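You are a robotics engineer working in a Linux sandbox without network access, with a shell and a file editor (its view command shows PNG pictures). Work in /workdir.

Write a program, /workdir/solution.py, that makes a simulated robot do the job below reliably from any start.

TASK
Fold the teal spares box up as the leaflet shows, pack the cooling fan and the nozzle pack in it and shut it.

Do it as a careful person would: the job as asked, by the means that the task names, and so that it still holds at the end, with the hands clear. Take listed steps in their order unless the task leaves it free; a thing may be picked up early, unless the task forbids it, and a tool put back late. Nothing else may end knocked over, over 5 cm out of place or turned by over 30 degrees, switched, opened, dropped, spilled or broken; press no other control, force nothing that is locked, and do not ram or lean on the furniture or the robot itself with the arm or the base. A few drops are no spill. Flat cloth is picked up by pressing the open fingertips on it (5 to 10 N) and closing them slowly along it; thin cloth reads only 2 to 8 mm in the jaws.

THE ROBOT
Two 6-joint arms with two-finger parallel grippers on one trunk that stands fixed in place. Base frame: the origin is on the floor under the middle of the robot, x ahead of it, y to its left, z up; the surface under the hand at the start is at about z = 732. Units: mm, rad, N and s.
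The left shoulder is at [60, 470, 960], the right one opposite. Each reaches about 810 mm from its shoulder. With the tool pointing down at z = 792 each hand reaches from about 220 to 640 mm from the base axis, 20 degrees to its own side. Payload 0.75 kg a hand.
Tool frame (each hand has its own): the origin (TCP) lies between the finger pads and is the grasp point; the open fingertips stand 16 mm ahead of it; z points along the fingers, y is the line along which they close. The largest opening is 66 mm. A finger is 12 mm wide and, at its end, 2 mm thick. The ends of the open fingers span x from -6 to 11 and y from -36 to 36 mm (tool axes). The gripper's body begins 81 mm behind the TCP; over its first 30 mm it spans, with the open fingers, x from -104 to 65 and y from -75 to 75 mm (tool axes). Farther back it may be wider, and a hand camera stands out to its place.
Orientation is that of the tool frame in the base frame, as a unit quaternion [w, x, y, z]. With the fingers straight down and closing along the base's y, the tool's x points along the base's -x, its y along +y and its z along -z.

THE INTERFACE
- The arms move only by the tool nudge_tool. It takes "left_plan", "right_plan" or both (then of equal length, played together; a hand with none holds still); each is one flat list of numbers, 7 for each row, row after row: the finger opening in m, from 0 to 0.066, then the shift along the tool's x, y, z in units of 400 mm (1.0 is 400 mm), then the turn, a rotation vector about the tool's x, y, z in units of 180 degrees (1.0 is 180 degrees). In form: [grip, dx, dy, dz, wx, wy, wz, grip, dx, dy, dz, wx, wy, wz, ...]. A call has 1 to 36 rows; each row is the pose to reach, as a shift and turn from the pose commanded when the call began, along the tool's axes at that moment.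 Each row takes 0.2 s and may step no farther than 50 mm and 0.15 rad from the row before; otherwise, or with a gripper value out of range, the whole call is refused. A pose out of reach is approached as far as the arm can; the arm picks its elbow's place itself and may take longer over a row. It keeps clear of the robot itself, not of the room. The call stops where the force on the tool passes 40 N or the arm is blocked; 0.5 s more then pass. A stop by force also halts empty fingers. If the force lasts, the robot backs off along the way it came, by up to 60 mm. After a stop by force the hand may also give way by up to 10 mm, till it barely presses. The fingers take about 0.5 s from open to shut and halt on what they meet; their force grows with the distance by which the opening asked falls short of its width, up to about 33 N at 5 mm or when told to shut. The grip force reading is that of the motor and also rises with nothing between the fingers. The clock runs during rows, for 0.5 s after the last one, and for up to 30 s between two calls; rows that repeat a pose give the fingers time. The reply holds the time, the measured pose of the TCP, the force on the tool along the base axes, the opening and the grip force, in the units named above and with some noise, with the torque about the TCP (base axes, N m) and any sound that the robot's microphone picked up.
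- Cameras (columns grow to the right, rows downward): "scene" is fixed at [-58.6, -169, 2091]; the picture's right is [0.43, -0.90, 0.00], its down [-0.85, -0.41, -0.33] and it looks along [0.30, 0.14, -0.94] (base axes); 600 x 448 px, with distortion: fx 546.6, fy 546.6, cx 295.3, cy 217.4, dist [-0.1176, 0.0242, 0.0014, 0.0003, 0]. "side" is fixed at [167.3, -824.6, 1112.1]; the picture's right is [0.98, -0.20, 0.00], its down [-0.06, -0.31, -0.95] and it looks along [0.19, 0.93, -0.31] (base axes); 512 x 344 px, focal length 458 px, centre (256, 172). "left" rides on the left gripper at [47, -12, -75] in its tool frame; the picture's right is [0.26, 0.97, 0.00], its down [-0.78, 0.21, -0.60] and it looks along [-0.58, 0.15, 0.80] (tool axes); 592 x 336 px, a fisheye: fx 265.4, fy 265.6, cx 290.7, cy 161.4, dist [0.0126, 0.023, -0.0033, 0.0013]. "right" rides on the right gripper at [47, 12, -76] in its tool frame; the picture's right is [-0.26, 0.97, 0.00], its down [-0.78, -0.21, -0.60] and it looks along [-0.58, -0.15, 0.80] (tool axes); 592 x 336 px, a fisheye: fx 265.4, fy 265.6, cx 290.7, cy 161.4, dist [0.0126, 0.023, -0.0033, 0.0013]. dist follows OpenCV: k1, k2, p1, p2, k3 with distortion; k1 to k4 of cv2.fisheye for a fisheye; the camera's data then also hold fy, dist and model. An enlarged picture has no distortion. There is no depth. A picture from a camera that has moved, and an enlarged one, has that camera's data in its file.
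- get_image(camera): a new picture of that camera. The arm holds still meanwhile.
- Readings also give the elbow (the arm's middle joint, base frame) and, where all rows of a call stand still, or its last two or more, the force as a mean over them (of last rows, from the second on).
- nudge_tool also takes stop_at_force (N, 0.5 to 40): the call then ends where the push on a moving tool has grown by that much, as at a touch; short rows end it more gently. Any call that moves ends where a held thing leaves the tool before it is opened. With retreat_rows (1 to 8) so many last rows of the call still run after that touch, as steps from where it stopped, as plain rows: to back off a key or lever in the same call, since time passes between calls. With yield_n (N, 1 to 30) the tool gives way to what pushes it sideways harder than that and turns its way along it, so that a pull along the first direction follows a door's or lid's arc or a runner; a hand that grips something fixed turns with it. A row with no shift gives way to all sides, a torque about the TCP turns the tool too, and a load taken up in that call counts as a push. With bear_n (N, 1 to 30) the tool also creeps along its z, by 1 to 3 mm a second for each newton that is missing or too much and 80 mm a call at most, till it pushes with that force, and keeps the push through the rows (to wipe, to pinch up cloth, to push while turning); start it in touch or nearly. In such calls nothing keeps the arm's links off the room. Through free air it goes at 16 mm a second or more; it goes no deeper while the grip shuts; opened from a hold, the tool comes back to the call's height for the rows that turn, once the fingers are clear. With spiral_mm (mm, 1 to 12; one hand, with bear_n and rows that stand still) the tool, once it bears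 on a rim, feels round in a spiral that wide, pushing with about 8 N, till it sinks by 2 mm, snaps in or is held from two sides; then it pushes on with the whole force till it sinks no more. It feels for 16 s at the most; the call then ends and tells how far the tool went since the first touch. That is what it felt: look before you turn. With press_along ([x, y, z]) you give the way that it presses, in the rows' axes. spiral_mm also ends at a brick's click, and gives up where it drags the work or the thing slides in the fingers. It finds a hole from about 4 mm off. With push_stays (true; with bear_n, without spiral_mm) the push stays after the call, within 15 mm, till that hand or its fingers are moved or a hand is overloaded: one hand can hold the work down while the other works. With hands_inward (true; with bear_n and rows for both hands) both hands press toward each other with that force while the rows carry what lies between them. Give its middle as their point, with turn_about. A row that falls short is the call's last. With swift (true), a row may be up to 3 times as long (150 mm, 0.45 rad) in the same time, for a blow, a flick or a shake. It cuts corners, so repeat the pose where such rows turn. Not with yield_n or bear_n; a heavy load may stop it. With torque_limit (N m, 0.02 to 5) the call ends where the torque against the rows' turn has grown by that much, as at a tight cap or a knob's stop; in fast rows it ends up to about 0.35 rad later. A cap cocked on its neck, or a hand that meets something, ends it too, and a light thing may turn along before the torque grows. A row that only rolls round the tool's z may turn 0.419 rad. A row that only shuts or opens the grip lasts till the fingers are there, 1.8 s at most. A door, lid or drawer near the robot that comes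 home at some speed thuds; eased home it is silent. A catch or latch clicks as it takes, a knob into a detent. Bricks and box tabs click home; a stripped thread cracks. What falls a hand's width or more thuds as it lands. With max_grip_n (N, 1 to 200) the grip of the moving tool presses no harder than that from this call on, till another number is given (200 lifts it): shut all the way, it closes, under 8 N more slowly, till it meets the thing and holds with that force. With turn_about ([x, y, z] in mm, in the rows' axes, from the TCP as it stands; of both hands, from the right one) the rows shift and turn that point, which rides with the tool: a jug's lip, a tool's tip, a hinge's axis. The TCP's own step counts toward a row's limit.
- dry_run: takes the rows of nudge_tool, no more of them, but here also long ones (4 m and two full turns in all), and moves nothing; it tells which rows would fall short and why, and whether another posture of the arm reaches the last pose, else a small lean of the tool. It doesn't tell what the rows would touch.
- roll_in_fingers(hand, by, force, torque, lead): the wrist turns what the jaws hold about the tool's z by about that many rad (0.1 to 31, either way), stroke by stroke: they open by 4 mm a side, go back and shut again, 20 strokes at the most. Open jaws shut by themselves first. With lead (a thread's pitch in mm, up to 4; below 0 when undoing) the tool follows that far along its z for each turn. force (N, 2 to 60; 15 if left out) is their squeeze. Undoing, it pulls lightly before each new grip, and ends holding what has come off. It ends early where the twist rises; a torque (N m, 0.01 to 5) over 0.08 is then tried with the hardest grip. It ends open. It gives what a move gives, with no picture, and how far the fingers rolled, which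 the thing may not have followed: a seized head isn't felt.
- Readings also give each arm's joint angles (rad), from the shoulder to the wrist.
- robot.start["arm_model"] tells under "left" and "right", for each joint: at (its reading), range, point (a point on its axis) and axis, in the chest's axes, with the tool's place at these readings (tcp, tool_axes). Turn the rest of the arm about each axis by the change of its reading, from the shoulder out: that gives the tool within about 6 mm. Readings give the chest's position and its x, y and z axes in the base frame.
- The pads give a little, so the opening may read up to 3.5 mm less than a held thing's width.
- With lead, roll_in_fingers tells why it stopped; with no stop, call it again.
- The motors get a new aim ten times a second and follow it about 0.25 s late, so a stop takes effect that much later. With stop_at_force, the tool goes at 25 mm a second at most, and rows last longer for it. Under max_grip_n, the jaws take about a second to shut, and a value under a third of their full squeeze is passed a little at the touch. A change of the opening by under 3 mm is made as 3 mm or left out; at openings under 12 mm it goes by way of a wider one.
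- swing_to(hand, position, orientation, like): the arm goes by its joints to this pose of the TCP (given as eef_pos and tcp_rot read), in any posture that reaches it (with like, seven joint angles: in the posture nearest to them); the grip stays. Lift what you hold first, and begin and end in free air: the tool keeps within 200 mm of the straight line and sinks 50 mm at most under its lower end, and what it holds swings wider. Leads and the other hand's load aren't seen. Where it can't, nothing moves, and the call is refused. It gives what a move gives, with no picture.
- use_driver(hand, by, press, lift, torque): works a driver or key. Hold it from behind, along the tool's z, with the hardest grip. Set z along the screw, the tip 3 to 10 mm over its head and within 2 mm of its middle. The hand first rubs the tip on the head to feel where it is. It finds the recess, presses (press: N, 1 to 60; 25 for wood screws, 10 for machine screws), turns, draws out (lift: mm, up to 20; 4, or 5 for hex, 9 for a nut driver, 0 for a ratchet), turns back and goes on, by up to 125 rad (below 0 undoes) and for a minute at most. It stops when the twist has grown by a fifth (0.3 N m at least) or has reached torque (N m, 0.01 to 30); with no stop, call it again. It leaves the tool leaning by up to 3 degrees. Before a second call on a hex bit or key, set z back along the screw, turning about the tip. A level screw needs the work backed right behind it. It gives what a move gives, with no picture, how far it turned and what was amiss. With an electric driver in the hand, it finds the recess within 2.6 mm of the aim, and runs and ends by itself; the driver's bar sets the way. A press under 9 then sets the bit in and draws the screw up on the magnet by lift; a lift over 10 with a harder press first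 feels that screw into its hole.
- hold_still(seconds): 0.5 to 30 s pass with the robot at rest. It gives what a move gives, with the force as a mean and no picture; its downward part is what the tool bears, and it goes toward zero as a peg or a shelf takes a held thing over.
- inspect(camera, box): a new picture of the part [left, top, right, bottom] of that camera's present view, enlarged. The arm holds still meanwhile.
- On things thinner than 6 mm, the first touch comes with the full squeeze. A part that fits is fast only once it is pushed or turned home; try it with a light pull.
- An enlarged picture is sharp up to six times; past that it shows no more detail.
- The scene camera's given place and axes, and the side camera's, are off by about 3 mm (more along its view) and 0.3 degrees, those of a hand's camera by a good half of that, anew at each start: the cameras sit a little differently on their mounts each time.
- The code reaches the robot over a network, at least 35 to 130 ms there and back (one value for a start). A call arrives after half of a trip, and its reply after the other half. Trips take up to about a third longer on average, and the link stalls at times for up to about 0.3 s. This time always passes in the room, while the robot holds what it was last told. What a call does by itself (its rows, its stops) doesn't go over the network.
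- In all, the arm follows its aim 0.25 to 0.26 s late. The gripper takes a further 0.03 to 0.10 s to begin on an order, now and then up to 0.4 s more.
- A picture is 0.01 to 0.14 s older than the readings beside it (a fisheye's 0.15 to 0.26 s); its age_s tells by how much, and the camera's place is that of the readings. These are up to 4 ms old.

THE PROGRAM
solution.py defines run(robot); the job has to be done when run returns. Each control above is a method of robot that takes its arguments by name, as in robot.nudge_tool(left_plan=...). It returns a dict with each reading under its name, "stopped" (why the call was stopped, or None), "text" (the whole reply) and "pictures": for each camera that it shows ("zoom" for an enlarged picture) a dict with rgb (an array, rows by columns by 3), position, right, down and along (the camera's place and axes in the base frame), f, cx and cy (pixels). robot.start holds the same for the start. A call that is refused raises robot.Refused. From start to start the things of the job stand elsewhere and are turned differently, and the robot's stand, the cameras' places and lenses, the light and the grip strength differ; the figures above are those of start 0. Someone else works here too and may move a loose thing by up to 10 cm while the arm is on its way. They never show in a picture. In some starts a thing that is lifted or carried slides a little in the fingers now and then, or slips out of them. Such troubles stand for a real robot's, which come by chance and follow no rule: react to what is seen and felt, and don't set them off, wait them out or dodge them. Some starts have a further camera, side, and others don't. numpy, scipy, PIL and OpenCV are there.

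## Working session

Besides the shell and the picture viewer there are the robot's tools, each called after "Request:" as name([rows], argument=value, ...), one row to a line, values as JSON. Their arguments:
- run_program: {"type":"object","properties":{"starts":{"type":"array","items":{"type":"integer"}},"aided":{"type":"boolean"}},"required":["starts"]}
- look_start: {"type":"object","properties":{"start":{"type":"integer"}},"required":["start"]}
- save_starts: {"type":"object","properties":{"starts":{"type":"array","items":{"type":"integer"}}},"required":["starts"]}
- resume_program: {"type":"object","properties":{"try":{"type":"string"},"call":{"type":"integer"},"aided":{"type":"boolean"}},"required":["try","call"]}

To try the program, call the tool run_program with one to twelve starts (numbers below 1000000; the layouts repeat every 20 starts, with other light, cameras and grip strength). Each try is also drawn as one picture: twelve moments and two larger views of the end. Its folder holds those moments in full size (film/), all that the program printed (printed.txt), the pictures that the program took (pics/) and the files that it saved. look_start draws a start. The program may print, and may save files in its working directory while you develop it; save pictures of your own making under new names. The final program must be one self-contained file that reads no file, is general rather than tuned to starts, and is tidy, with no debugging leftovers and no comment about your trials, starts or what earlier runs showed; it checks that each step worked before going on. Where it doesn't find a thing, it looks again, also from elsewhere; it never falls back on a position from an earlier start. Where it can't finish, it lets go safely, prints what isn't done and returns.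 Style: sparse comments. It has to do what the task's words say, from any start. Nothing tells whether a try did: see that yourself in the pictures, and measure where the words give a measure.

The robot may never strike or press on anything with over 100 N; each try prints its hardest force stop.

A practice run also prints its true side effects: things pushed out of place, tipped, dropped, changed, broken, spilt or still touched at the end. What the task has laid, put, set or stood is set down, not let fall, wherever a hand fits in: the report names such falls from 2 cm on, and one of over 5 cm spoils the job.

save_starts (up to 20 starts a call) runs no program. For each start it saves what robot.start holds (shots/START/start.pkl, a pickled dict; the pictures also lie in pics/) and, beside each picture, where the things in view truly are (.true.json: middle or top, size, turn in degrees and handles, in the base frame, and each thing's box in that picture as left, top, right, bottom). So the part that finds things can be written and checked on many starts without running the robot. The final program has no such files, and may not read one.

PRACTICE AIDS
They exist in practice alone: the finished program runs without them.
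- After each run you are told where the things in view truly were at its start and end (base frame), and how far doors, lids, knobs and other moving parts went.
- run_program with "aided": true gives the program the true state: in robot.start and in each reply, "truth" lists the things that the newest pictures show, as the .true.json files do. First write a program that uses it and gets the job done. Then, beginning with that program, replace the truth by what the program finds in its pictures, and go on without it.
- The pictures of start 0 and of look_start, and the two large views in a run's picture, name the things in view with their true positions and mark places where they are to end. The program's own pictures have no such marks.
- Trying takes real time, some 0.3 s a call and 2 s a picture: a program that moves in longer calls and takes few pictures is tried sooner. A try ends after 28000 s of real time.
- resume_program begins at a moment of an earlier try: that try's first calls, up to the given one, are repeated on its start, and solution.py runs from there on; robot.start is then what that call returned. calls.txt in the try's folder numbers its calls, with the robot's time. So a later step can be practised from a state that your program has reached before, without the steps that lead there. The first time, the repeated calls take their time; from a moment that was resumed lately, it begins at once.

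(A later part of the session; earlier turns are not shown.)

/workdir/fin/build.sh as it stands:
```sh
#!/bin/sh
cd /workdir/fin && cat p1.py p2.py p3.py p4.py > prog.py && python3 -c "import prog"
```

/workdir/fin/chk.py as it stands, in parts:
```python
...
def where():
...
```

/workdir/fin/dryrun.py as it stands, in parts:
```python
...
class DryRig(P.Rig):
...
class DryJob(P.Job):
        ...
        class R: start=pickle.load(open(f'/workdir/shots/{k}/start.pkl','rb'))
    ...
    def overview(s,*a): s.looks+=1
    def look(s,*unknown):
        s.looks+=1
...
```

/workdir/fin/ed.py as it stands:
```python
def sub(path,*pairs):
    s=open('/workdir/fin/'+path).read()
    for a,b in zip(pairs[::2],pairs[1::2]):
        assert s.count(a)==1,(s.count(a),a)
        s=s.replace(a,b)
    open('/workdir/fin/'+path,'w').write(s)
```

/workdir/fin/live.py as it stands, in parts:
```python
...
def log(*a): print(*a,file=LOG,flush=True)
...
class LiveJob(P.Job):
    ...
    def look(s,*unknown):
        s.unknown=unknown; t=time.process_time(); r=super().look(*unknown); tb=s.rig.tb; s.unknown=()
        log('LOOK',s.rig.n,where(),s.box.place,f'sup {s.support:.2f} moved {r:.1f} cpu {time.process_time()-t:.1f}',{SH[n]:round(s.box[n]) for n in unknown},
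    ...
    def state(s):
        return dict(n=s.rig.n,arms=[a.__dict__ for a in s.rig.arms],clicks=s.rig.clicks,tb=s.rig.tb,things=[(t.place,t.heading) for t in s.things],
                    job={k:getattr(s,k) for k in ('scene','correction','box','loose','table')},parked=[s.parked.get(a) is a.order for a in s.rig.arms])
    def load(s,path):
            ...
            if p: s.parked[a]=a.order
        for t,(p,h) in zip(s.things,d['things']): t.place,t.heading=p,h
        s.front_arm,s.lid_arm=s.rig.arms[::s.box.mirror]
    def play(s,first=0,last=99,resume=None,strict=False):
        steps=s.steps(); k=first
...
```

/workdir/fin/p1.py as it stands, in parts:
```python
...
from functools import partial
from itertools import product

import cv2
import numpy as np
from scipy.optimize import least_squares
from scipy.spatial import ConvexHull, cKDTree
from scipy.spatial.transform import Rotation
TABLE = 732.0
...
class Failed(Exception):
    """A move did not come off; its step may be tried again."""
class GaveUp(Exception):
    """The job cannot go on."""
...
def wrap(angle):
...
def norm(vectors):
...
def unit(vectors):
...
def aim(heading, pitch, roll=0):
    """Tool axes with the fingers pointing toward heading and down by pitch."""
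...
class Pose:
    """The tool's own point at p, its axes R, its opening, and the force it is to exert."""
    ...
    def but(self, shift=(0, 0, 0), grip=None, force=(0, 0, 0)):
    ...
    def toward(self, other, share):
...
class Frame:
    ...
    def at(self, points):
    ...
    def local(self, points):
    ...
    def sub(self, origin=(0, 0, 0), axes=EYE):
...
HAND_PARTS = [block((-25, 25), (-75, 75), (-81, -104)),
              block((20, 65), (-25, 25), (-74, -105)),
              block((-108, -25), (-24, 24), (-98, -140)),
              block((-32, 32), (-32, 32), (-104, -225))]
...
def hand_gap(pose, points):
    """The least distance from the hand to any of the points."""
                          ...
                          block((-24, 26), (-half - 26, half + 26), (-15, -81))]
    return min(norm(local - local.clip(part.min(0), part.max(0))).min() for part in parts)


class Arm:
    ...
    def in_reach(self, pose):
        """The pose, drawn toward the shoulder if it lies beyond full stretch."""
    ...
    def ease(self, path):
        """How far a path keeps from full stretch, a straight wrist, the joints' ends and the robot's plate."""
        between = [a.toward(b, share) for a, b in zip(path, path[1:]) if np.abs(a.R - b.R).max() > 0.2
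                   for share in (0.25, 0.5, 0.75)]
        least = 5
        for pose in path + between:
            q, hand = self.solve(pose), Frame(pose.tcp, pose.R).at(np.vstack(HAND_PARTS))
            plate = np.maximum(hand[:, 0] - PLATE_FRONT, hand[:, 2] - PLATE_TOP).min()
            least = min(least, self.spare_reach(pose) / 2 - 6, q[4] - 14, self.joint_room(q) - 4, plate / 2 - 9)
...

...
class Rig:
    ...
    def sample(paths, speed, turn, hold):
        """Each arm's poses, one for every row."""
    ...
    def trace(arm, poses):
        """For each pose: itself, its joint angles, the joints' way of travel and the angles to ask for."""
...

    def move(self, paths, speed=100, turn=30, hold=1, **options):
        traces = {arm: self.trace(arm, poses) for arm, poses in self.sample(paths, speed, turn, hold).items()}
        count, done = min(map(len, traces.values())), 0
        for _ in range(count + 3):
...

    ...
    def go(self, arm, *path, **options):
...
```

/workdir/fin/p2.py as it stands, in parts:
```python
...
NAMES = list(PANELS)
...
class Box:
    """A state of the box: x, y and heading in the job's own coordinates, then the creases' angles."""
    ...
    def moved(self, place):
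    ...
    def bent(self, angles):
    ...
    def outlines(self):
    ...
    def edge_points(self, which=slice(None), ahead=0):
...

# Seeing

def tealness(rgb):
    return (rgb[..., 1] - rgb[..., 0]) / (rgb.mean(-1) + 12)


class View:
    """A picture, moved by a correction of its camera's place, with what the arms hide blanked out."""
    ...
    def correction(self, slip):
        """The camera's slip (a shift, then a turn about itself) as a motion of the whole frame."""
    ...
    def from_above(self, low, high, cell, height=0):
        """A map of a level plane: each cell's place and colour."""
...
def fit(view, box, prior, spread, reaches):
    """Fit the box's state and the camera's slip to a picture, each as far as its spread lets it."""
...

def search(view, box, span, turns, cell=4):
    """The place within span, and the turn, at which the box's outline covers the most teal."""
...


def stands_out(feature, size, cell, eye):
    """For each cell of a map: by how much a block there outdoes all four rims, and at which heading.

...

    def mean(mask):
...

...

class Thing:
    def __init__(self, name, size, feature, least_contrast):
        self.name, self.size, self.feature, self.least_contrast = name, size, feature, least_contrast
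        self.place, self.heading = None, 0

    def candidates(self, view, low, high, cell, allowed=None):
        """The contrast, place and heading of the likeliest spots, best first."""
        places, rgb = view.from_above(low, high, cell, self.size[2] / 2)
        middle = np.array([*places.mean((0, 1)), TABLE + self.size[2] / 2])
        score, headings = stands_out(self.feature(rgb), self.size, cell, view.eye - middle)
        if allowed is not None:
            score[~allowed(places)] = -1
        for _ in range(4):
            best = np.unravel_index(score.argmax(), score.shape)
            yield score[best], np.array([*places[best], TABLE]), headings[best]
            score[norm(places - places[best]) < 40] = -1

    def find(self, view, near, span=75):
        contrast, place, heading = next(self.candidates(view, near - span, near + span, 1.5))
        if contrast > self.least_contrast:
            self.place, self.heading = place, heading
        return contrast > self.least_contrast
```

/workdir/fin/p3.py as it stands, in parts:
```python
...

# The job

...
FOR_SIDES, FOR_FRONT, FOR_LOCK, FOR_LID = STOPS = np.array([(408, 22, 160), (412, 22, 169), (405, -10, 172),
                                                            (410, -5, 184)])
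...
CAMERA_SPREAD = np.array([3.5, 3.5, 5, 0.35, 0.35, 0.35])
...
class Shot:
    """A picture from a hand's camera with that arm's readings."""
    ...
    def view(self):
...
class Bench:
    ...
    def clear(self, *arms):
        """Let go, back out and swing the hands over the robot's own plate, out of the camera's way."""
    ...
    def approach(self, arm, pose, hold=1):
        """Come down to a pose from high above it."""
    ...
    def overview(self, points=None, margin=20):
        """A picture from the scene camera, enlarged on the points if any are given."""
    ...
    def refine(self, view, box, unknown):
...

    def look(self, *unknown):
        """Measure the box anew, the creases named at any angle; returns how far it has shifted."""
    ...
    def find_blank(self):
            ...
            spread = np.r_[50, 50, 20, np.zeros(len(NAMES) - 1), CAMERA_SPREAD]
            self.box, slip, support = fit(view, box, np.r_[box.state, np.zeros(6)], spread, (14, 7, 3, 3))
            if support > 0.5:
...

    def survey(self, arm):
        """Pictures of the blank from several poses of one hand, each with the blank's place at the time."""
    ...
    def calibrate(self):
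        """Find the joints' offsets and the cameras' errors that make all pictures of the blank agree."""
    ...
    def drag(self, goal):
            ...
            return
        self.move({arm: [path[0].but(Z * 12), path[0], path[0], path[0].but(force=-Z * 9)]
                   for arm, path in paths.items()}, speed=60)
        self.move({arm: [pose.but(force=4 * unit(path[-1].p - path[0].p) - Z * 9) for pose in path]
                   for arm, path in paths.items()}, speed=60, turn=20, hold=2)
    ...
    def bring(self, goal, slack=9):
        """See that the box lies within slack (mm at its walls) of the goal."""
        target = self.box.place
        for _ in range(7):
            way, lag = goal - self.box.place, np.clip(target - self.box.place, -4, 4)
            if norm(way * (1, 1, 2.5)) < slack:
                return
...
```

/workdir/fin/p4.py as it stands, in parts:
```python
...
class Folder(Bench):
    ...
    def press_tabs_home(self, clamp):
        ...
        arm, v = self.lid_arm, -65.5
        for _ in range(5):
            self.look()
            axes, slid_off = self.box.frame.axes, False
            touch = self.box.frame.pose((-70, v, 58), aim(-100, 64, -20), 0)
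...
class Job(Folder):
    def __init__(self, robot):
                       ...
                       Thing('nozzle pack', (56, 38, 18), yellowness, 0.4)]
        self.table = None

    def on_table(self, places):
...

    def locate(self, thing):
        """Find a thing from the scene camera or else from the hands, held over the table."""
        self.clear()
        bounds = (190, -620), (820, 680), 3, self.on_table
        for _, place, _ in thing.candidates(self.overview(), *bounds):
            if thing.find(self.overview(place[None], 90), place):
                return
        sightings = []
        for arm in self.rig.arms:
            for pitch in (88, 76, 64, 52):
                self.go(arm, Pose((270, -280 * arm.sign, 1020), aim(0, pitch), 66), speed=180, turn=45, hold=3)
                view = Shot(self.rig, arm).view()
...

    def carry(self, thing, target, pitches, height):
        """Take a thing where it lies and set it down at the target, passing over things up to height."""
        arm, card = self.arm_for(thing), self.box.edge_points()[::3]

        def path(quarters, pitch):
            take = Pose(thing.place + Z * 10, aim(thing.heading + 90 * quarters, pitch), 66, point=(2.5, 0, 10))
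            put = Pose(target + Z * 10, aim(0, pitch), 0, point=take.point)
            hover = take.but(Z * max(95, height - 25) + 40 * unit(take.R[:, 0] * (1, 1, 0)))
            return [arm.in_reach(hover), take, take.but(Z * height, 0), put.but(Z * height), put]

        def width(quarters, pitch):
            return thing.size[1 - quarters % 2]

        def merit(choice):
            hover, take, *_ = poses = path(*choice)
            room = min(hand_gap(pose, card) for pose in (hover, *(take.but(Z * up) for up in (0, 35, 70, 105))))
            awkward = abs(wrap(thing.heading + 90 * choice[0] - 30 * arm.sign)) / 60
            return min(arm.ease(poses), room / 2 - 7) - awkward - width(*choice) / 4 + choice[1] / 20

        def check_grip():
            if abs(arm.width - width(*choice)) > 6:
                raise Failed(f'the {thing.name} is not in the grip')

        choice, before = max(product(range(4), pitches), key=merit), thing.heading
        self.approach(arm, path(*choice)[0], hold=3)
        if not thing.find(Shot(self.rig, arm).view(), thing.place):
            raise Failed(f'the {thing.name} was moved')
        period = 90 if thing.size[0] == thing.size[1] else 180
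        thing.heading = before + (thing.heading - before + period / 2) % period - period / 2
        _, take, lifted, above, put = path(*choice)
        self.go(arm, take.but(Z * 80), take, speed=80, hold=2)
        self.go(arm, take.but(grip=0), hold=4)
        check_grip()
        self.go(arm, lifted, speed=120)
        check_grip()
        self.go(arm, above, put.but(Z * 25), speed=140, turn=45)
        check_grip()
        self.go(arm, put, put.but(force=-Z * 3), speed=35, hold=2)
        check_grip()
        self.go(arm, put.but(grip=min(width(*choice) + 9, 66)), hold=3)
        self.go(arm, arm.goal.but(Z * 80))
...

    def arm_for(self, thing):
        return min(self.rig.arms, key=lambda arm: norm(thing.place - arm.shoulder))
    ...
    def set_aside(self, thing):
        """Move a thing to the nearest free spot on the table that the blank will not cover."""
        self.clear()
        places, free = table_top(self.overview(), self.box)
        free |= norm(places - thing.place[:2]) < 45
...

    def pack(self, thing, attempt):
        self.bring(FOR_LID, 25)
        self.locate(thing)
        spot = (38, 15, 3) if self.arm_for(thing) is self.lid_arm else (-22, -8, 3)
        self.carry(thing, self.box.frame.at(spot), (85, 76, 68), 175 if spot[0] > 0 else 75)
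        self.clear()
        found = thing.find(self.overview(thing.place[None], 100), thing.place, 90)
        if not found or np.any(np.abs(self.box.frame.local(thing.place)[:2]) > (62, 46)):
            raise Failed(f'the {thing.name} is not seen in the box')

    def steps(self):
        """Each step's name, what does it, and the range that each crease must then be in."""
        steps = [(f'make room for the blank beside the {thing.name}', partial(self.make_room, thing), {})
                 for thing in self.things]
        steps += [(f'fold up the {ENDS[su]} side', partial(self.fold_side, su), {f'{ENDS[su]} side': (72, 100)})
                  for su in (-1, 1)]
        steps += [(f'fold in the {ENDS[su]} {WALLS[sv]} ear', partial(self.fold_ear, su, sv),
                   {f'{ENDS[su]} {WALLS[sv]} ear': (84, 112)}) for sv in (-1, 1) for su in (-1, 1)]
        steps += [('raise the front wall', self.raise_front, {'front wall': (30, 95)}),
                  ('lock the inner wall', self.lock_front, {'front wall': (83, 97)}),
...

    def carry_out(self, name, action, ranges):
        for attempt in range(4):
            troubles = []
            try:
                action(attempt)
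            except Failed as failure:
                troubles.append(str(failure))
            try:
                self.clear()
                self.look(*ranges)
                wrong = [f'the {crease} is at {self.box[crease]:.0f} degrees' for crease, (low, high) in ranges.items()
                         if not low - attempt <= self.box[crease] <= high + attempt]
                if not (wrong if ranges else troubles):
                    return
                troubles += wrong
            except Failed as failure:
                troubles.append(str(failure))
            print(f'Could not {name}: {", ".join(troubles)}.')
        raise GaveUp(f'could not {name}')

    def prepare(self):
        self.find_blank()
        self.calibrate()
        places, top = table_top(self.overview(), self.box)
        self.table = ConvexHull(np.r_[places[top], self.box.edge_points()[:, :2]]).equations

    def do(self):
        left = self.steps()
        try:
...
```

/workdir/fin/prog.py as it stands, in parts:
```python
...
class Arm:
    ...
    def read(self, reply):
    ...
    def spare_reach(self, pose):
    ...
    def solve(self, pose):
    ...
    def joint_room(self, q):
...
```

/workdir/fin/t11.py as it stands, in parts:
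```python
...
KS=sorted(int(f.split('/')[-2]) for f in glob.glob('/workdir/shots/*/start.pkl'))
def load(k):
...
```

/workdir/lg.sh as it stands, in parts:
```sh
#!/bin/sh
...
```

```bash
cd /workdir; for d in runs/05[3-9]_* runs/060_*; do [ -f $d/log.txt ] || continue; python3 - $d <<'EOF'
import sys,re
L=open(sys.argv[1]+'/log.txt').read().split('\n'); o=[]; wt=0; k=-1
for l in L:
    m=re.search(r' wt=(\d+)',l)
    if m and not l.startswith('LOOK'): wt=int(m[1])
    if 'press_tabs_home' not in l: continue
    if l.startswith('LOOK'): o.append(f' | ({wt})'); k=0; continue
    if 'NOTE' in l: o.append('CLICK' if 'click' in l else 'STOP'); continue
    k+=1
    if k>2 and 'F*' in l and 'B*' in l:
        e=re.search(r'B\* e\[(-?\d+),(-?\d+),(-?\d+)\]',l); o.append(f'{wt}:{e[2]},{e[3]}')
print(sys.argv[1][5:],*o)
EOF
done
```

```text
053_start0  | (65) 68:0,2 70:1,0 70:2,0 CLICK 82:4,-1 82:0,-3
053_start10  | (64) 67:0,1 70:0,1 70:0,0 CLICK 82:2,-1 82:-1,-2
053_start14  | (64) 67:-1,2 70:-1,1 70:1,1 70:2,0 CLICK 81:3,-1 81:-1,-1
053_start2  | (67) 67:-1,0 70:0,0 70:0,0 CLICK 80:2,-2 80:-3,-3
054_start16  | (64) 64:-2,2 75:0,0 75:2,0 77:2,-1 77:3,-1 79:-1,-1  | (79) 79:-2,-1 CLICK 79:1,-1 79:2,0
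054_start17  | (66) 68:-2,1 76:0,-1 CLICK 80:2,-2 80:0,-3
054_start19  | (71) 78:0,-1 CLICK 80:2,-1 80:-3,-2
054_start5  | (63) 63:1,0 67:1,0 71:5,-3 76:17,-41 76:1,-1  | (76) 76:-1,2 76:0,3 78:2,1 78:4,1 78:3,1 CLICK 80:0,0
059_start101  | (64) 68:0,0 70:2,-1 70:4,-2 74:16,-41 74:-1,0  | (74) 74:-1,2 CLICK 80:-1,1 80:-2,0
059_start131  | (65) 69:1,0 70:0,0 70:2,0 CLICK 82:4,-2 82:2,-5
059_start4  | (68) 68:1,0 70:0,0 70:3,-2 78:16,-40 78:0,-4  | (78) 78:-2,2 CLICK 81:-1,2 81:0,-6
059_start7  | (66) 66:5,-11 66:1,-1  | (66) 66:0,1 77:1,0 77:2,0 79:2,0 CLICK 79:2,1 79:0,-3
060_start106  | (65) 69:-1,1 69:1,-1 74:1,-1 CLICK 83:5,-4 83:0,-1
060_start108  | (64) 67:2,-1 70:1,-1 CLICK 81:12,-30 81:-1,0
060_start109  | (67) 67:-1,2 71:0,0 CLICK 81:0,0 81:-3,0
060_start112  | (68) 68:1,-1 68:2,-2 71:2,-1 CLICK 80:5,-5 80:1,-5
060_start113  | (68) 70:0,0 70:0,0 CLICK 80:2,-2 80:0,-5
060_start115  | (67) 69:0,2 69:1,2 71:3,1 71:3,0 CLICK 81:25,-51 81:0,-3
060_start118  | (63) 63:-1,1 68:1,-1 68:1,-1 70:1,-1 70:2,-2 70:0,-4  | (70) 70:2,-3 70:11,-21 70:0,-2  | (70) 70:0,0 70:2,-1 72:2,-1 77:5,-2 CLICK 80:5,-2 80:1,-3
060_start119  | (69) 74:0,-1 CLICK 82:1,-3 82:-1,-1
```

```bash
cd /workdir/fin; python3 - <<'EOF'
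from ed import sub
sub('p3.py',"path[0].but(force=-Z * 9)]","path[0].but(force=-Z * 7)]","force=4 * unit(path[-1].p - path[0].p) - Z * 9","force=3 * unit(path[-1].p - path[0].p) - Z * 7")
s=open('p4.py').read()
a=s.index("    def carry(self"); b=s.index("    def arm_for(self")
s=s[:a]+'''    def carry(self, thing, target, pitches, height):
        """Take a thing where it lies and set it down at the target, passing over things up to height."""
        arm, card = self.arm_for(thing), self.box.edge_points()[::3]

        def path(quarters, pitch):
            take = Pose(thing.place + Z * 10, aim(thing.heading + 90 * quarters, pitch), 66, point=(2.5, 0, 10))
            put = Pose(target + Z * 10, aim(0, pitch), 0, point=take.point)
            hover = take.but(Z * max(95, height - 25) + 40 * unit(take.R[:, 0] * (1, 1, 0)))
            return [arm.in_reach(hover), take, take.but(Z * height, 0), put.but(Z * height), put]

        def room(choice, points):
            hover, take, *_ = path(*choice)
            return min(hand_gap(pose, points) for pose in (hover, *(take.but(Z * up) for up in (0, 35, 70, 105))))

        def merit(choice):
            quarters, pitch = choice
            ease = arm.ease([arm.goal, *path(*choice)])
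            awkward = abs(wrap(thing.heading + 90 * quarters - 30 * arm.sign)) / 60
            return min(ease, room(choice, card) / 2 - 7) - awkward - thing.size[1 - quarters % 2] / 4 + pitch / 20

        def check_grip(*widths):
            if np.abs(np.subtract(widths, arm.width)).min() > 6:
                raise Failed(f'the {thing.name} is not in the grip')

        choice, before = max(product(range(4), pitches), key=merit), thing.heading
        if room(choice, card[card[:, 2] > TABLE + 60]) < 1:
            raise Failed(f'the lid hangs over the {thing.name}')
        self.approach(arm, path(*choice)[0], hold=3)
        if not thing.find(Shot(self.rig, arm).view(), thing.place):
            raise Failed(f'the {thing.name} was moved')
        period = 90 if thing.size[0] == thing.size[1] else 180
        thing.heading = before + (thing.heading - before + period / 2) % period - period / 2
        _, take, lifted, above, put = path(*choice)
        self.go(arm, take.but(Z * 80), take, speed=80, hold=2)
        self.go(arm, take.but(grip=0), hold=4)
        check_grip(*thing.size)
        held = arm.width
        self.go(arm, lifted, speed=120)
        check_grip(held)
        self.go(arm, above, put.but(Z * 25), speed=140, turn=45)
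        check_grip(held)
        self.go(arm, put, put.but(force=-Z * 3), speed=35, hold=2)
        check_grip(held)
        self.go(arm, put.but(grip=min(held + 10, 66)), hold=3)
        self.go(arm, arm.goal.but(Z * 80))
        thing.place = target

'''+s[b:]
a=s.index("    def pack(self"); b=s.index("    def steps(self")
s=s[:a]+'''    def pack(self, thing, attempt):
        if attempt == 2:
            if self.arm_for(thing) is self.lid_arm:
                self.bring(FOR_LID + 130 * Y, 25)
            self.locate(thing)
            self.set_aside(thing)
        self.bring(FOR_LID, 25)
        self.locate(thing)
        over_lid = self.arm_for(thing) is self.lid_arm
        other, = (each for each in self.things if each is not thing)
        spots = self.box.frame.at([(-22, -8, 3), (38, 15, 3)])[::-1 if over_lid else 1]
        spot = max(spots, key=lambda spot: min(norm(spot - other.place), 48))
        self.carry(thing, spot, (85, 76, 68), 175 if over_lid else 75)
        self.clear()
        found = thing.find(self.overview(thing.place[None], 100), thing.place, 90)
        if not found or np.any(np.abs(self.box.frame.local(thing.place)[:2]) > (56, 38)):
            raise Failed(f'the {thing.name} is not seen in the middle of the box')

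'''+s[b:]
open('p4.py','w').write(s)
sub('p4.py',"        for _ in range(5):\n            self.look()\n            axes","        for _ in range(7):\n            self.look()\n            axes","for attempt in range(4):","for attempt in range(5):")
sub('p1.py',"    return min(norm(local - local.clip(part.min(0), part.max(0))).min() for part in parts)","    return min(norm(local - local.clip(part.min(0), part.max(0))).min(initial=np.inf) for part in parts)")
EOF
./build.sh
cat > t14.py <<'EOF'
from dryrun import *
from multiprocessing import Pool
P.Shot=FakeShot; DryRig.do_check=False
def one(a):
    k,x,y,h,which=a
    j=DryJob(k); j.clear(); j.front_arm,j.lid_arm=j.rig.arms[::j.b0.mirror]
    j.box=j.b0.moved(P.FOR_LID).bent({**dict.fromkeys(P.NAMES[1:],90),'back wall':32,'lid':0,'flap':57})
    t=j.things[which]; t.place=np.array([x,y,732.]); t.heading=h; j.held=39; j.carry=lambda *a:P.Job.carry(j,*a)
    j.things[1-which].place=np.array([400,900,732.])
    try: j.pack(t,0); return '.'
    except P.Failed as f: return 'L' if 'lid hangs' in str(f) else 'R' if 'reach' in str(f) else '?'
if __name__=='__main__':
    with Pool(2) as p:
        for which,ys in ((1,range(-130,-440,-50)),(0,range(180,540,50))):
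            for y in ys:
                print(y,*[''.join(p.map(one,[(1,x,y,h,which) for h in (0,25,50,75,100,140)])) for x in range(230,760,65)],flush=True)
EOF
OMP_NUM_THREADS=1 timeout 570 python3 t14.py
```

```text
-130 .RR.R. ..LL.. LLLLLL ...... LLLLLL LLLLLL R..R.. RRRRRR RRRRRR
-180 .RR.R. ..LL.L LLLLLL LLLLLL LLLLLL LLLLLL ...... RRRRRR RRRRRR
-230 .RR... ...LLL LLLLLL LLLLLL LLLLLL LLLLL. ...... RRRRRR RRRRRR
-280 .RR... ...... LLLLLL LLLLLL LL.LLL ...... ...... ..RR.R RRRRRR
-330 .RR.R. ..R... ..R... ...... ...... ...... ...... ...... RRRRRR
-380 .RR.R. ..R... ...... ...... ...... ...... ...... ...... RRRRRR
-430 .RR... .RR... ...... ...... ...... ...... ...... ...... RRRRRR
180 R.R..R ...... ...... ...... ...... ...... ...... RRRRRR RRRRRR
230 R.RR.R ...... ...... ...... ...... ...... ...... RRRRRR RRRRRR
280 R.RR.R ...... ...... ...... ...... ...... ...... .R.... RRRRRR
330 ...R.. ...... ...... ...... ...... ...... ...... ...... RRRRRR
380 R.RR.R ...... ...... ...... ...... ...... ...... ...... RRRRRR
430 R.RR.R ...... ...... ...... ...... ...... ...... ...... RRRRRR
480 R.RRRR ...... ...... ...... ...... ...... ...... ...... RRRRRR
530 .RRRRR ...... ...... ...... ...... ...... ...... ...... RRRRRR
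```

```bash
cd /workdir/fin; cat > t15.py <<'EOF'
from t14 import *
old=P.Rig.trace
def tr(arm,poses):
    for p in poses:
        q=arm.solve(p)
        if arm.spare_reach(p)<0.5 or arm.joint_room(q)<1: print('   ',where(),p.p.round(),q.round(),round(arm.spare_reach(p))); break
    return old(arm,poses)
P.Rig.trace=staticmethod(tr)
for a in [(1,360,-330,50,1),(1,295,-330,50,1),(1,295,-430,25,1),(1,230,-330,25,1),(1,230,-330,100,1),(1,230,380,0,0),(1,230,380,50,0),(1,685,-280,50,1)]: print(a,one(a))
EOF
python3 t15.py
```

```text
    carry:1386/approach:768 [ 344. -289.  926.] [  32.    3.  110.    0.   71. -179.] 212
(1, 360, -330, 50, 1) R
    carry:1386/approach:768 [ 303. -294.  924.] [ 36.  -3. 118.  -0.  70. 176.] 245
(1, 295, -330, 50, 1) R
    carry:1386/approach:768 [ 308. -396.  924.] [  16.  -10.  126.    0.   69. -178.] 280
(1, 295, -430, 25, 1) R
    pack:1447/carry:1398 [ 238. -312.  917.] [  40.   -7.  126.    2.   75. -174.] 278
(1, 230, -330, 25, 1) R
    pack:1447/carry:1398 [ 259. -267.  918.] [  45.   -5.  122.    0.   68. -179.] 262
(1, 230, -330, 100, 1) R
    pack:1447/carry:1398 [270. 306. 818.] [  38.    5.  134.    0.   46. -178.] 316
(1, 230, 380, 0, 0) R
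    carry:1386/approach:768 [254. 350. 923.] [ 33.  -4. 122.  -2.  83. 178.] 263
(1, 230, 380, 50, 0) R
    pack:1447/carry:1396 [ 685. -280.  917.] [ 13.  64.  11.  13.  87. -36.] -4
(1, 685, -280, 50, 1) R
```

```bash
cd /workdir/fin; python3 - <<'EOF'
from ed import sub
sub('p1.py',"""        between = [a.toward(b, share) for a, b in zip(path, path[1:]) if np.abs(a.R - b.R).max() > 0.2
                   for share in (0.25, 0.5, 0.75)]
        least = 5
        for pose in path + between:
            q, hand = self.solve(pose), Frame(pose.tcp, pose.R).at(np.vstack(HAND_PARTS))
            plate""","""        poses = path[:1] + [a.toward(b, share) for a, b in zip(path, path[1:])
                            for share in ((0.25, 0.5, 0.75, 1) if np.abs(a.R - b.R).max() > 0.2 else (1,))]
        angles = [self.solve(pose) for pose in poses]
        least = -50 if np.any(np.abs(np.diff(angles, axis=0)) > 180) else 5
        for pose, q in zip(poses, angles):
            hand = Frame(pose.tcp, pose.R).at(np.vstack(HAND_PARTS))
            plate""")
EOF
./build.sh; OMP_NUM_THREADS=1 timeout 570 python3 t14.py
```

```text
-130 ...... ..LL.. LLLLLL ...... LLLLLL LLLLLL R..R.. RRRRRR RRRRRR
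-180 ...... ..LL.L LLLLLL LLLLLL LLLLLL LLLLLL ...... RRRRRR RRRRRR
-230 ...... ...LLL LLLLLL LLLLLL LLLLLL LLLLL. ...... RRRRRR RRRRRR
-280 ...... ...... LLLLLL LLLLLL LL.LLL ...... ...... ..RR.R RRRRRR
-330 ...... ...... ...... ...... ...... ...... ...... ...... RRRRRR
-380 ...... ...... ...... ...... ...... ...... ...... ...... RRRRRR
-430 ...... ...... ...... ...... ...... ...... ...... ...... RRRRRR
180 ...... ...... ...... ...... ...... ...... ...... RRRRRR RRRRRR
230 ...... ...... ...... ...... ...... ...... ...... RRRRRR RRRRRR
280 ...... ...... ...... ...... ...... ...... ...... .R.... RRRRRR
330 ...... ...... ...... ...... ...... ...... ...... ...... RRRRRR
380 ...... ...... ...... ...... ...... ...... ...... ...... RRRRRR
430 ...... ...... ...... ...... ...... ...... ...... ...... RRRRRR
480 ....R. ...... ...... ...... ...... ...... ...... ...... RRRRRR
530 .R.... ...... ...... ...... ...... ...... ...... ...... RRRRRR
```

```bash
cd /workdir/fin; python3 - <<'EOF'
from ed import sub
sub('p1.py',"""    def move(self, paths, speed=100, turn=30, hold=1, **options):
        traces = {arm: self.trace(arm, poses) for arm, poses in self.sample(paths, speed, turn, hold).items()}
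""","""    def plan(self, paths, speed=100, turn=30, hold=1):
        return {arm: self.trace(arm, poses) for arm, poses in self.sample(paths, speed, turn, hold).items()}

    def move(self, paths, speed=100, turn=30, hold=1, **options):
        traces = self.plan(paths, speed, turn, hold)
""")
sub('p4.py',"""            return [arm.in_reach(hover), take, take.but(Z * height, 0), put.but(Z * height), put]
""","""            return [arm.in_reach(hover), take, arm.in_reach(take.but(Z * height, 0)), put.but(Z * height), put]
""","""        _, take, lifted, above, put = path(*choice)
        self.go(arm, take.but(Z * 80), take, speed=80, hold=2)
""","""        _, take, lifted, above, put = path(*choice)
        self.rig.plan({arm: [take, lifted, above, put]})
        self.go(arm, arm.in_reach(take.but(Z * 80)), take, speed=80, hold=2)
""","""        self.go(arm, lifted, speed=120)
        check_grip(held)
        self.go(arm, above, put.but(Z * 25), speed=140, turn=45)
        check_grip(held)
        self.go(arm, put, put.but(force=-Z * 3), speed=35, hold=2)
        check_grip(held)
""","""        try:
            self.go(arm, lifted, speed=120)
            check_grip(held)
            self.go(arm, above, put.but(Z * 25), speed=140, turn=45)
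            check_grip(held)
            self.go(arm, put, put.but(force=-Z * 3), speed=35, hold=2)
            check_grip(held)
        except Failed:
            if arm.width > 10:
                self.go(arm, arm.goal.but(Z * (lifted.p[2] - arm.goal.p[2])), lifted, take.but(grip=0), speed=80)
            raise
""")
EOF
./build.sh
cat > trouble.py <<'EOF'
from live import *
class T(LiveJob):
    mode=''
    def overview(s,*a):
        v=super().overview(*a)
        if 'blind' in s.mode and 'locate' in where(): v.rgb[:]=120
        return v
    def locate(s,thing):
        super().locate(thing); T={t['name']:t for t in s.rig.truth or []}.get(thing.name); log('LOCATED',thing.name,thing.place,thing.heading,T and (T['centre'],T['yaw']))
    def under_lid(s,xy):
        t=s.things[1]; s.bring(P.FOR_LID+130*P.Y,25); s.locate(t); s.carry(t,np.array([*xy,TABLE]),(85,75,65),25); s.clear(); s.bring(P.FOR_LID,25)
    def pack(s,thing,attempt):
        if 'under' in s.mode and attempt==0 and thing is s.things[1]: s.under_lid(s.xy); log('PLACED UNDER')
        if 'slip' in s.mode and attempt==0:
            go=s.go
            def slip(arm,*path,**kw):
                if kw.get('speed')==140:
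                    s.go=go; mid=arm.goal.toward(path[0],s.share[s.things.index(thing)]); go(arm,mid,**kw); go(arm,mid.but(grip=66),hold=3); log('SLIPPED')
                go(arm,*path,**kw)
            s.go=slip
        super().pack(thing,attempt)
    def shut(s,attempt):
        if 'abort' in s.mode and attempt==0:
            look=s.look
            def l(*u):
                if s.box['lid']>40: s.look=look; raise P.Failed('test abort')
                return look(*u)
            s.look=l
        super().shut(attempt)
EOF
cat > ../solution.py <<'EOF'
import sys; sys.path.insert(0,'/workdir/fin')
from trouble import *
def run(robot):
    j=T(robot); j.mode='under abort'; j.xy=(440,-240); j.play(16,18,resume='060_start112',strict=5)
EOF
```

```text
(no output)
```

Request:
resume_program(try="060_start112", call=334, aided=true)

```text
start 112: the program ran to its end; ended at 1060 s after 191 calls; force stops 0; side effects: none; picture: runs/061_start112/film.png
truly, at the start (base frame, mm): teal spares box middle [383.0, 12.0, 733.0], turned 166.0 degrees; cooling fan middle [305.0, 316.0, 742.0], turned -106.0 degrees; teal spares box inside top [382.0, 11.0, 735.0], turned 166.0 degrees; nozzle pack middle [529.0, -315.0, 741.0], turned -128.0 degrees; teal spares box back wall middle [358.0, -83.0, 733.0], turned to -0.0 degrees (shut 90.0, open 0.0); teal spares box lid middle [336.0, -173.0, 733.0], turned to -0.0 degrees (shut 90.0, open 0.0); teal spares box right lid wing middle [236.0, -151.0, 733.0], turned to 0.0 degrees (shut 90.0, open 0.0); teal spares box right back ear middle [249.0, -54.0, 733.0], turned to 0.0 degrees (shut 90.0, open 0.0); teal spares box left lid wing middle [434.0, -201.0, 733.0], turned to 0.0 degrees (shut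 90.0, open 0.0); teal spares box right front ear middle [297.0, 135.0, 733.0], turned to -0.0 degrees (shut 90.0, open 0.0); teal spares box lid flap middle [314.0, -259.0, 733.0], turned to 0.0 degrees (shut 90.0, open 0.0); teal spares box left back ear middle [468.0, -110.0, 733.0], turned to 0.0 degrees (shut 90.0, open 0.0); teal spares box front wall middle [407.0, 108.0, 733.0], turned to -0.0 degrees (shut 90.0, open 0.0); teal spares box wall top middle [414.0, 137.0, 733.0], turned to -0.0 degrees (shut 90.0, open 0.0); teal spares box inner wall middle [421.0, 165.0, 733.0], turned to -0.0 degrees (shut 90.0, open 0.0); teal spares box right side middle [273.0, 40.0, 733.0], turned to -0.0 degrees (shut 90.0, open 0.0)
truly, at the end (base frame, mm): teal spares box middle [389.0, 19.0, 733.0], turned 174.0 degrees; cooling fan middle [416.0, 22.0, 745.0], turned -99.0 degrees; teal spares box inside top [389.0, 17.0, 735.0], turned 174.0 degrees; nozzle pack middle [346.0, 5.0, 744.0], turned 83.0 degrees; teal spares box right lid wing middle [297.0, -85.0, 845.0], turned to 94.0 degrees (shut 90.0, open 0.0); teal spares box lid flap middle [374.0, -120.0, 915.0], turned to 56.4 degrees (shut 90.0, open 0.0); teal spares box lid middle [375.0, -111.0, 835.0], turned to 23.6 degrees (shut 90.0, open 0.0); teal spares box right front ear middle [339.0, 93.0, 760.0], turned to 89.6 degrees (shut 90.0, open 0.0); teal spares box right side middle [303.0, 28.0, 760.0], turned to 89.6 degrees (shut 90.0, open 0.0); teal spares box right back ear middle [325.0, -41.0, 760.0], turned to 93.3 degrees (shut 90.0, open 0.0); teal spares box wall top middle [396.0, 87.0, 787.0], turned to 86.9 degrees (shut 90.0, open 0.0); teal spares box front wall middle [397.0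, 90.0, 760.0], turned to 89.5 degrees (shut 90.0, open 0.0); teal spares box inner wall middle [396.0, 83.0, 761.0], turned to 92.3 degrees (shut 90.0, open 0.0); teal spares box back wall middle [379.0, -71.0, 753.0], turned to 46.7 degrees (shut 90.0, open 0.0); teal spares box left lid wing middle [458.0, -102.0, 845.0], turned to 92.8 degrees (shut 90.0, open 0.0); stepper driver middle [390.0, -455.0, 752.0], turned -90.0 degrees
truly, parts that move: teal spares box back wall turns from 90 (shut) to 0 (open) degrees: -0 at the start, -1.2 to 90.6 on the way, 46.7 at the end; teal spares box lid turns from 90 (shut) to 0 (open) degrees: -0 at the start, -1 to 51.7 on the way, 23.6 at the end; teal spares box right lid wing turns from 90 (shut) to 0 (open) degrees: 0 at the start, 0 to 158.8 on the way, 94 at the end; teal spares box right back ear turns from 90 (shut) to 0 (open) degrees: 0 at the start, -10.5 to 160.8 on the way, 93.3 at the end; teal spares box left lid wing turns from 90 (shut) to 0 (open) degrees: 0 at the start, 0 to 158.2 on the way, 92.8 at the end; teal spares box right front ear turns from 90 (shut) to 0 (open) degrees: -0 at the start, -10.6 to 160.7 on the way, 89.6 at the end; teal spares box lid flap turns from 90 (shut) to 0 (open) degrees: 0 at the start, -9.5 to 97.1 on the way, 56.4 at the end; teal spares box left back ear turns from 90 (shut) to 0 (open) degrees: 0 at the start, -6.9 to 160.7 on the way, 94.2 at the end
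Could not pack the nozzle pack: the nozzle pack was moved, stopped in row 5 (left hand): the arm was blocked; the commanded pose is now the measured one.
Could not pack the nozzle pack: the lid hangs over the nozzle pack.
Could not shut the lid: test abort, the box cannot be made out.
Could not shut the lid: the box cannot be made out, the box cannot be made out.
Could not shut the lid: the box cannot be made out, the box cannot be made out.
Could not shut the lid: the box cannot be made out, the box cannot be made out.
Could not shut the lid: the box cannot be made out, the box cannot be made out.
GAVE UP at 17 could not shut the lid
```

```bash
cd /workdir; d=$(ls -d runs/* | tail -1); echo $d; grep -E '^(STEP|FAILED|RETRY|GAVE|   NOTE|LOC|PLAC|CARRY|SLIP)' $d/log.txt | cut -c1-150; ./lg.sh $(basename $d) 17 17 | tail -32 | cut -c1-150
```

```text
runs/061_start112
STEP 16 pack the nozzle pack call 334 real 0
LOCATED nozzle pack [ 620.5 -315.5  732. ] 0.0 ([622.0, -318.0, 741.0], -180.0)
CARRY nozzle pack [ 620.5 -315.5  732. ] 0.0 ([622.0, -318.0, 741.0], -180.0) to [ 440. -240.  732.]
PLACED UNDER
LOCATED nozzle pack [758.5 112.  732. ] 168.0 ([440.0, -243.0, 741.0], -179.0)
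CARRY nozzle pack [758.5 112.  732. ] 168.0 ([440.0, -243.0, 741.0], -179.0) to [375.1 -21.9 735. ]
FAILED the nozzle pack was moved
   NOTE 395 carry_out:1490/clear:765 ['stopped in row 5 (left hand): the arm was blocked; the commanded pose is now the measured one']
RETRY 16 1
LOCATED nozzle pack [ 440.5 -249.5  732. ] 9.0 ([440.0, -243.0, 741.0], -179.0)
CARRY nozzle pack [ 440.5 -249.5  732. ] 9.0 ([440.0, -243.0, 741.0], -179.0) to [375.1 -21.9 735. ]
FAILED the lid hangs over the nozzle pack
RETRY 16 2
LOCATED nozzle pack [ 439.  -240.5  732. ] 177.0 ([440.0, -243.0, 741.0], -179.0)
CARRY nozzle pack [ 439.  -240.5  732. ] 177.0 ([440.0, -243.0, 741.0], -179.0) to [ 402.5 -310.   732. ]
LOCATED nozzle pack [ 401.5 -311.   732. ] 0.0 ([403.0, -313.0, 741.0], -180.0)
CARRY nozzle pack [ 401.5 -311.   732. ] 0.0 ([403.0, -313.0, 741.0], -180.0) to [373.7 -22.  735. ]
STEP 17 shut the lid call 473 real 261
FAILED test abort
RETRY 17 1
FAILED the box cannot be made out
RETRY 17 2
FAILED the box cannot be made out
RETRY 17 3
FAILED the box cannot be made out
RETRY 17 4
FAILED the box cannot be made out
GAVE UP could not shut the lid
STEP 17 shut the lid call 473 real 261
   474 press:896 [410.3  -8.3 185.3]   F* e[1,-1,-3] f[3,-2,1] w50
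LOOK 475 press:897/confirm:887 [409.4  -5.8 185.4] sup 0.90 moved 0.0 cpu 0.1 {} ERR [-0.9  2.4  0.1] {'wt': 3}
   476 press:898 [410.3  -7.4 185.2] 2  F* e[2,-5,-2] f[2,1,22] w50
LOOK 477 shut:1276/press:899 [410.   -4.4 185.7] sup 0.90 moved 2.7 cpu 0.1 {} ERR [-0.3  2.9  0.5] {'wt': 3}
   478 shut:1299 [410.2  -7.3 185.2] 2  F e[1,-4,-2] f[2,1,18] w50 B* e[2,0,-2] f[5,-1,2] w56
   479 shut:1301 [410.2  -6.1 185.3] 2 bw=62 lid=2 F e[1,-5,-2] f[1,-1,20] w50 B* e[0,1,0] f[0,0,-3] w56
   480 shut:1303 [410.2  -6.2 185.4] 2 bw=88 lid=4 F e[2,-5,-2] f[1,0,18] w50 B* e[1,1,0] f[4,4,3] w56
   481 shut:1304 [410.3  -5.7 185.3] 2 bw=91 lid=52 nbe=93 F e[1,-5,-2] f[2,-1,20] w50 B* e[0,3,-1] f[5,6,3] w56
   482 shut:1309 [411.8  -4.2 185.7]  lid=48 F* e[0,0,-1] f[0,0,-3] w50 B e[-3,2,1] f[3,2,3] w59
FAILED test abort
   483 clear:765 [411.8  -3.7 185.7]   F* e[0,0,-1] f[0,1,-4] w50 B e[-3,2,1] f[3,3,3] w59
   485 clear:765 [408.3  24.8 185.7]  bw=60 lid=28 B* e[0,0,-1] f[0,0,-3] w66
RETRY 17 1
   490 press:896 [389.1  18.7 173.8]  bw=47 lid=24 F* e[1,0,-2] f[4,-2,2] w50
FAILED the box cannot be made out
   494 clear:765 [389.   18.7 173.8]   F* e[0,-1,-1] f[0,0,-2] w50
RETRY 17 2
   499 press:896 [389.1  18.7 173.8]   F* e[0,-1,-2] f[2,-2,1] w50
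FAILED the box cannot be made out
   503 clear:765 [389.   18.7 173.8]   F* e[0,-2,-1] f[0,1,-3] w50
RETRY 17 3
   508 press:896 [389.1  18.7 173.8]   F* e[0,-1,-1] f[3,-3,1] w50
FAILED the box cannot be made out
   512 clear:765 [389.   18.7 173.8]   F* e[0,-1,-1] f[-1,1,-2] w50
RETRY 17 4
   517 press:896 [389.1  18.7 173.8]   F* e[1,-1,-2] f[3,-2,2] w50
FAILED the box cannot be made out
   521 clear:765 [389.   18.7 173.8]   F* e[0,-2,-1] f[1,1,-3] w50
GAVE UP could not shut the lid
```

```bash
cd /workdir/fin; python3 - <<'EOF'
from ed import sub
s=open('p2.py').read()
a=s.index("def search(view"); b=s.index("def stands_out(")
s=s[:a]+'''def search(view, shapes, span, turns, cell=4):
    """The shape of the box, its place within span and its turn, whose outline covers the most teal."""
    half, origin = 330 // cell, shapes[0].frame.origin
    reach = span + half * cell
    places, rgb = view.from_above(origin - reach, origin + reach + 1, cell)
    evidence = np.nan_to_num(np.clip((tealness(rgb) - 0.23) / 0.15, -1, 1))
    results = []
    for box, turn in product(shapes, turns):
        stamp = np.zeros((2 * half + 1,) * 2, np.uint8)
        for corners in box.moved(box.place + (0, 0, turn)).outlines():
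            shadow = view.eye + (corners - view.eye) * (view.eye[2] - TABLE) / (view.eye[2] - corners[:, 2:])
            cv2.fillConvexPoly(stamp, (((shadow - origin)[:, :2] / cell + half) * 16).astype(np.int32), 1, shift=4)
        _, score, _, (i, j) = cv2.minMaxLoc(cv2.matchTemplate(evidence, stamp.astype(np.float32), cv2.TM_CCORR))
        x, y = places[j + half, i + half]
        results.append((score, box.moved((x, box.mirror * y, box.place[2] + turn))))
    return max(results, key=itemgetter(0))[1]


'''+s[b:]
a=s.index("class Thing:")
s=s[:a]+'''class Thing:
    def __init__(self, name, size, feature, least_contrast):
        self.name, self.size, self.feature, self.least_contrast = name, size, feature, least_contrast
        self.place, self.heading, self.ground = None, 0, None

    def candidates(self, view, low=TABLE_MAP[0], high=TABLE_MAP[1], cell=3):
        """The contrast, place and heading of the likeliest spots on its ground, best first."""
        places, rgb = view.from_above(low, high, cell, self.size[2] / 2)
        middle = np.array([*places.mean((0, 1)), TABLE + self.size[2] / 2])
        score, headings = stands_out(self.feature(rgb), self.size, cell, view.eye - middle)
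        score[self.ground.query(places)[0] > 8] = -1
        for _ in range(4):
            best = np.unravel_index(score.argmax(), score.shape)
            yield score[best], np.array([*places[best], TABLE]), headings[best]
            score[norm(places - places[best]) < 40] = -1

    def find(self, view, near, span=75):
        contrast, place, heading = next(self.candidates(view, near - span, near + span, 1.5))
        if contrast > self.least_contrast:
            self.place, self.heading = place, heading
        return contrast > self.least_contrast


def table_top(view, box):
    """A map's cells, and among them the even surface round the box and what the picture does not show."""
    places, rgb = view.from_above(*TABLE_MAP, 2.5)
    shade = cv2.GaussianBlur(np.log(np.nan_to_num(rgb, nan=1e3) + 10), (0, 0), 1.2)
    even = (np.hypot(*np.gradient(shade, axis=(0, 1))).max(-1) < 0.022) & (tealness(rgb) < 0.15)
    labels = cv2.connectedComponents(even.astype(np.uint8), connectivity=4)[1]
    close = norm(places - box.frame.at((0, 60, 0))[:2]) < 290
    warm = rgb[..., 1] > np.maximum(0.8 * rgb[..., 0], rgb[..., 2])
    counts = np.bincount(labels[even & close & warm], minlength=2)
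    return places, np.isin(labels, np.flatnonzero(counts > max(0.15 * counts.max(), 1))), np.isnan(rgb[..., 0])


'''
s=s.replace("# Seeing\n\n","# Seeing\n\nTABLE_MAP = (170, -620), (820, 680)\n\n\n")
open('p2.py','w').write(s)
s=open('p3.py').read(); s=s[s.index("# The job"):]
a=s.index("    def look(self"); b=s.index("    def survey(self")
s=s[:a]+'''    def look(self, *unknown, elsewhere=None):
        """Measure the box anew, the creases named at any angle; returns how far it has shifted."""
        before = self.box
        self.loose.update(unknown)
        support, box = self.refine(self.overview(np.vstack(before.outlines())), before, unknown)
        if support < 0.6:
            grid = product(range(0, 91, 15), repeat=len(unknown)) if support < 0.42 else ()
            shapes = [before, *(before.bent(dict(zip(unknown, angles))) for angles in grid)]
            other = search(elsewhere or self.overview(), shapes, 150, range(-45, 46, 3))
            other = self.refine(self.overview(np.vstack(other.outlines())), other, unknown)
            support, box = max((support, box), other, key=itemgetter(0))
        if support < 0.3:
            raise Failed('the box cannot be made out')
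        self.box = box
        return norm(box.edge_points() - box.moved(before.place).edge_points()).max()

    def views(self):
        """Pictures of the whole table: from the scene camera, then from the hands held over it."""
        self.clear()
        yield self.overview()
        for arm, pitch in product(self.rig.arms, (76, 64, 88, 52)):
            self.go(arm, Pose((270, -280 * arm.sign, 1020), aim(0, pitch), 66), speed=180, turn=45, hold=3)
            view = Shot(self.rig, arm).view()
            self.clear()
            yield view

    def take_stock(self, *unknown):
        """Measure the box with the hands clear of it."""
        for _ in range(2):
            with suppress(Failed):
                self.clear()
                return self.look(*unknown)
        for view in self.views():
            with suppress(Failed):
                return self.look(*unknown, elsewhere=view)
        raise GaveUp('the box cannot be made out')

    def find_blank(self):
        flat = Box(np.r_[450, 50, np.zeros(len(NAMES))], 1)
        for view in self.views():
            box = search(view, [flat], 280, range(0, 360, 3))
            x, y, heading = box.place
            if abs(wrap(heading)) < 90:
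                box = Box(np.r_[x, -y, wrap(-heading) + 180, box.state[3:]], -1)
            close = self.overview(np.vstack(box.outlines()))
            spread = np.r_[50, 50, 20, np.zeros(len(NAMES) - 1), CAMERA_SPREAD]
            box, slip, support = fit(close, box, np.r_[box.state, np.zeros(6)], spread, (28, 14, 7, 3, 3))
            if support > 0.5:
                self.box, self.correction = box, close.correction(slip)
                self.front_arm, self.lid_arm = self.rig.arms[::box.mirror]
                return
        raise GaveUp('the flat box was not found')

'''+s[b:]
s=s.replace("(28, 14, 7, 3, 3)","(14, 7, 3, 3)")
open('p3.py','w').write(s)
s=open('p4.py').read()
a=s.index("        self.table = None\n"); b=s.index("    def carry(self")
s=s[:a]+'''
    def locate(self, thing):
        views = self.views()
        for _, place, _ in thing.candidates(next(views)):
            if thing.find(self.overview(place[None], 90), place):
                return
        _, place, _, view = max(((*next(thing.candidates(view)), view) for view in views), key=itemgetter(0))
        if not thing.find(view, place):
            raise Failed(f'the {thing.name} was not found')

'''+s[b:]
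a=s.index("    def carry_out(self"); b=s.index("    def do(self")
s=s[:a]+'''    def carry_out(self, name, action, ranges):
        for attempt in range(5):
            troubles = []
            try:
                action(attempt)
            except Failed as failure:
                troubles.append(str(failure))
            self.take_stock(*ranges)
            wrong = [f'the {crease} is at {self.box[crease]:.0f} degrees' for crease, (low, high) in ranges.items()
                     if not low - attempt <= self.box[crease] <= high + attempt]
            if not (wrong if ranges else troubles):
                return
            print(f'Could not {name}: {", ".join(troubles + wrong)}.')
        raise GaveUp(f'could not {name}')

    def prepare(self):
        """Find the box, calibrate on it, and map the ground within reach on which the things may lie."""
        self.find_blank()
        self.calibrate()
        places, top, hidden = table_top(self.overview(), self.box)
        blank = cKDTree(self.box.edge_points()[:, :2]).query(places)[0] < 8
        disc = cv2.getStructuringElement(cv2.MORPH_ELLIPSE, (45, 45))
        ground = cv2.morphologyEx((top | blank | hidden).astype(np.uint8), cv2.MORPH_CLOSE, disc) > 0
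        outreach = np.min([norm(places - arm.shoulder[:2]) for arm in self.rig.arms], 0)
        for thing in self.things:
            thing.ground = cKDTree(places[ground & (outreach < 690)])

'''+s[b:]
s=s.replace("places, free = table_top(","places, free, _ = table_top(")
open('p4.py','w').write(s)
sub('p1.py',"from itertools import product\n","from itertools import product\nfrom operator import itemgetter\n","from scipy.spatial import ConvexHull, cKDTree","from scipy.spatial import cKDTree")
sub('live.py',"def look(s,*unknown):","def look(s,*unknown,**kw):","super().look(*unknown)","super().look(*unknown,**kw)",
"things=[(t.place,t.heading) for t in s.things],","things=[(t.place,t.heading) for t in s.things],ground=s.things[0].ground,","'loose','table')","'loose')",
"t.place,t.heading=p,h\n","t.place,t.heading=p,h; t.ground=d.get('ground') or s.old_ground(path)\n",
"    def play(s","""    def old_ground(s,path):
        import glob
        d=[d for d in (pickle.load(open(f,'rb')) for f in sorted(glob.glob('/workdir/runs/'+path.split('/')[0]+'/s0[34]*.pkl'))) if 'prepare' in d['where'].split('/')[-1]][-1]
        j=P.Job.__new__(P.Job); j.rig=s.rig; j.box=d['box']; j.things=s.things; j.find_blank=j.calibrate=lambda:0; j.overview=lambda:P.View(d['picture'],d['correction'],d['solids']); j.prepare(); return s.things[0].ground
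    def play(s""")
EOF
./build.sh
cat > t16.py <<'EOF'
from t11 import *
from dryrun import DryJob
ims=[]
for k in KS:
    j=DryJob(k); st,v,tr=load(k); j.box=j.b0; j.find_blank=j.calibrate=lambda:0; j.overview=lambda:v
    j.rig.arms=[P.Arm(n,st) for n in ('left','right')]; P.Job.prepare(j); g=j.things[0].ground
    d=[round(g.query(tr[n]['centre'][:2])[0]) for n in ('cooling fan','nozzle pack')]
    if max(d)>3: print(k,d)
    if k<20:
        pl,rgb=P.View(st['pictures']['scene'],j.correction).from_above(*P.TABLE_MAP,4.4); im=np.nan_to_num(rgb); out=g.query(pl)[0]>8; im[out]=im[out]*[1,.35,.35]+[50,0,0]; ims.append(im.astype(np.uint8))
Image.fromarray(np.vstack([np.hstack(ims[i:i+10]) for i in (0,10)])).save('/workdir/v/a.png')
EOF
python3 t16.py
```

```text
10 [0, 13]
13 [19, 1]
14 [5, 1]
102 [25, 4]
114 [1, 4]
123 [1, 11]
130 [27, 1]
142 [29, 1]
150 [0, 6]
```

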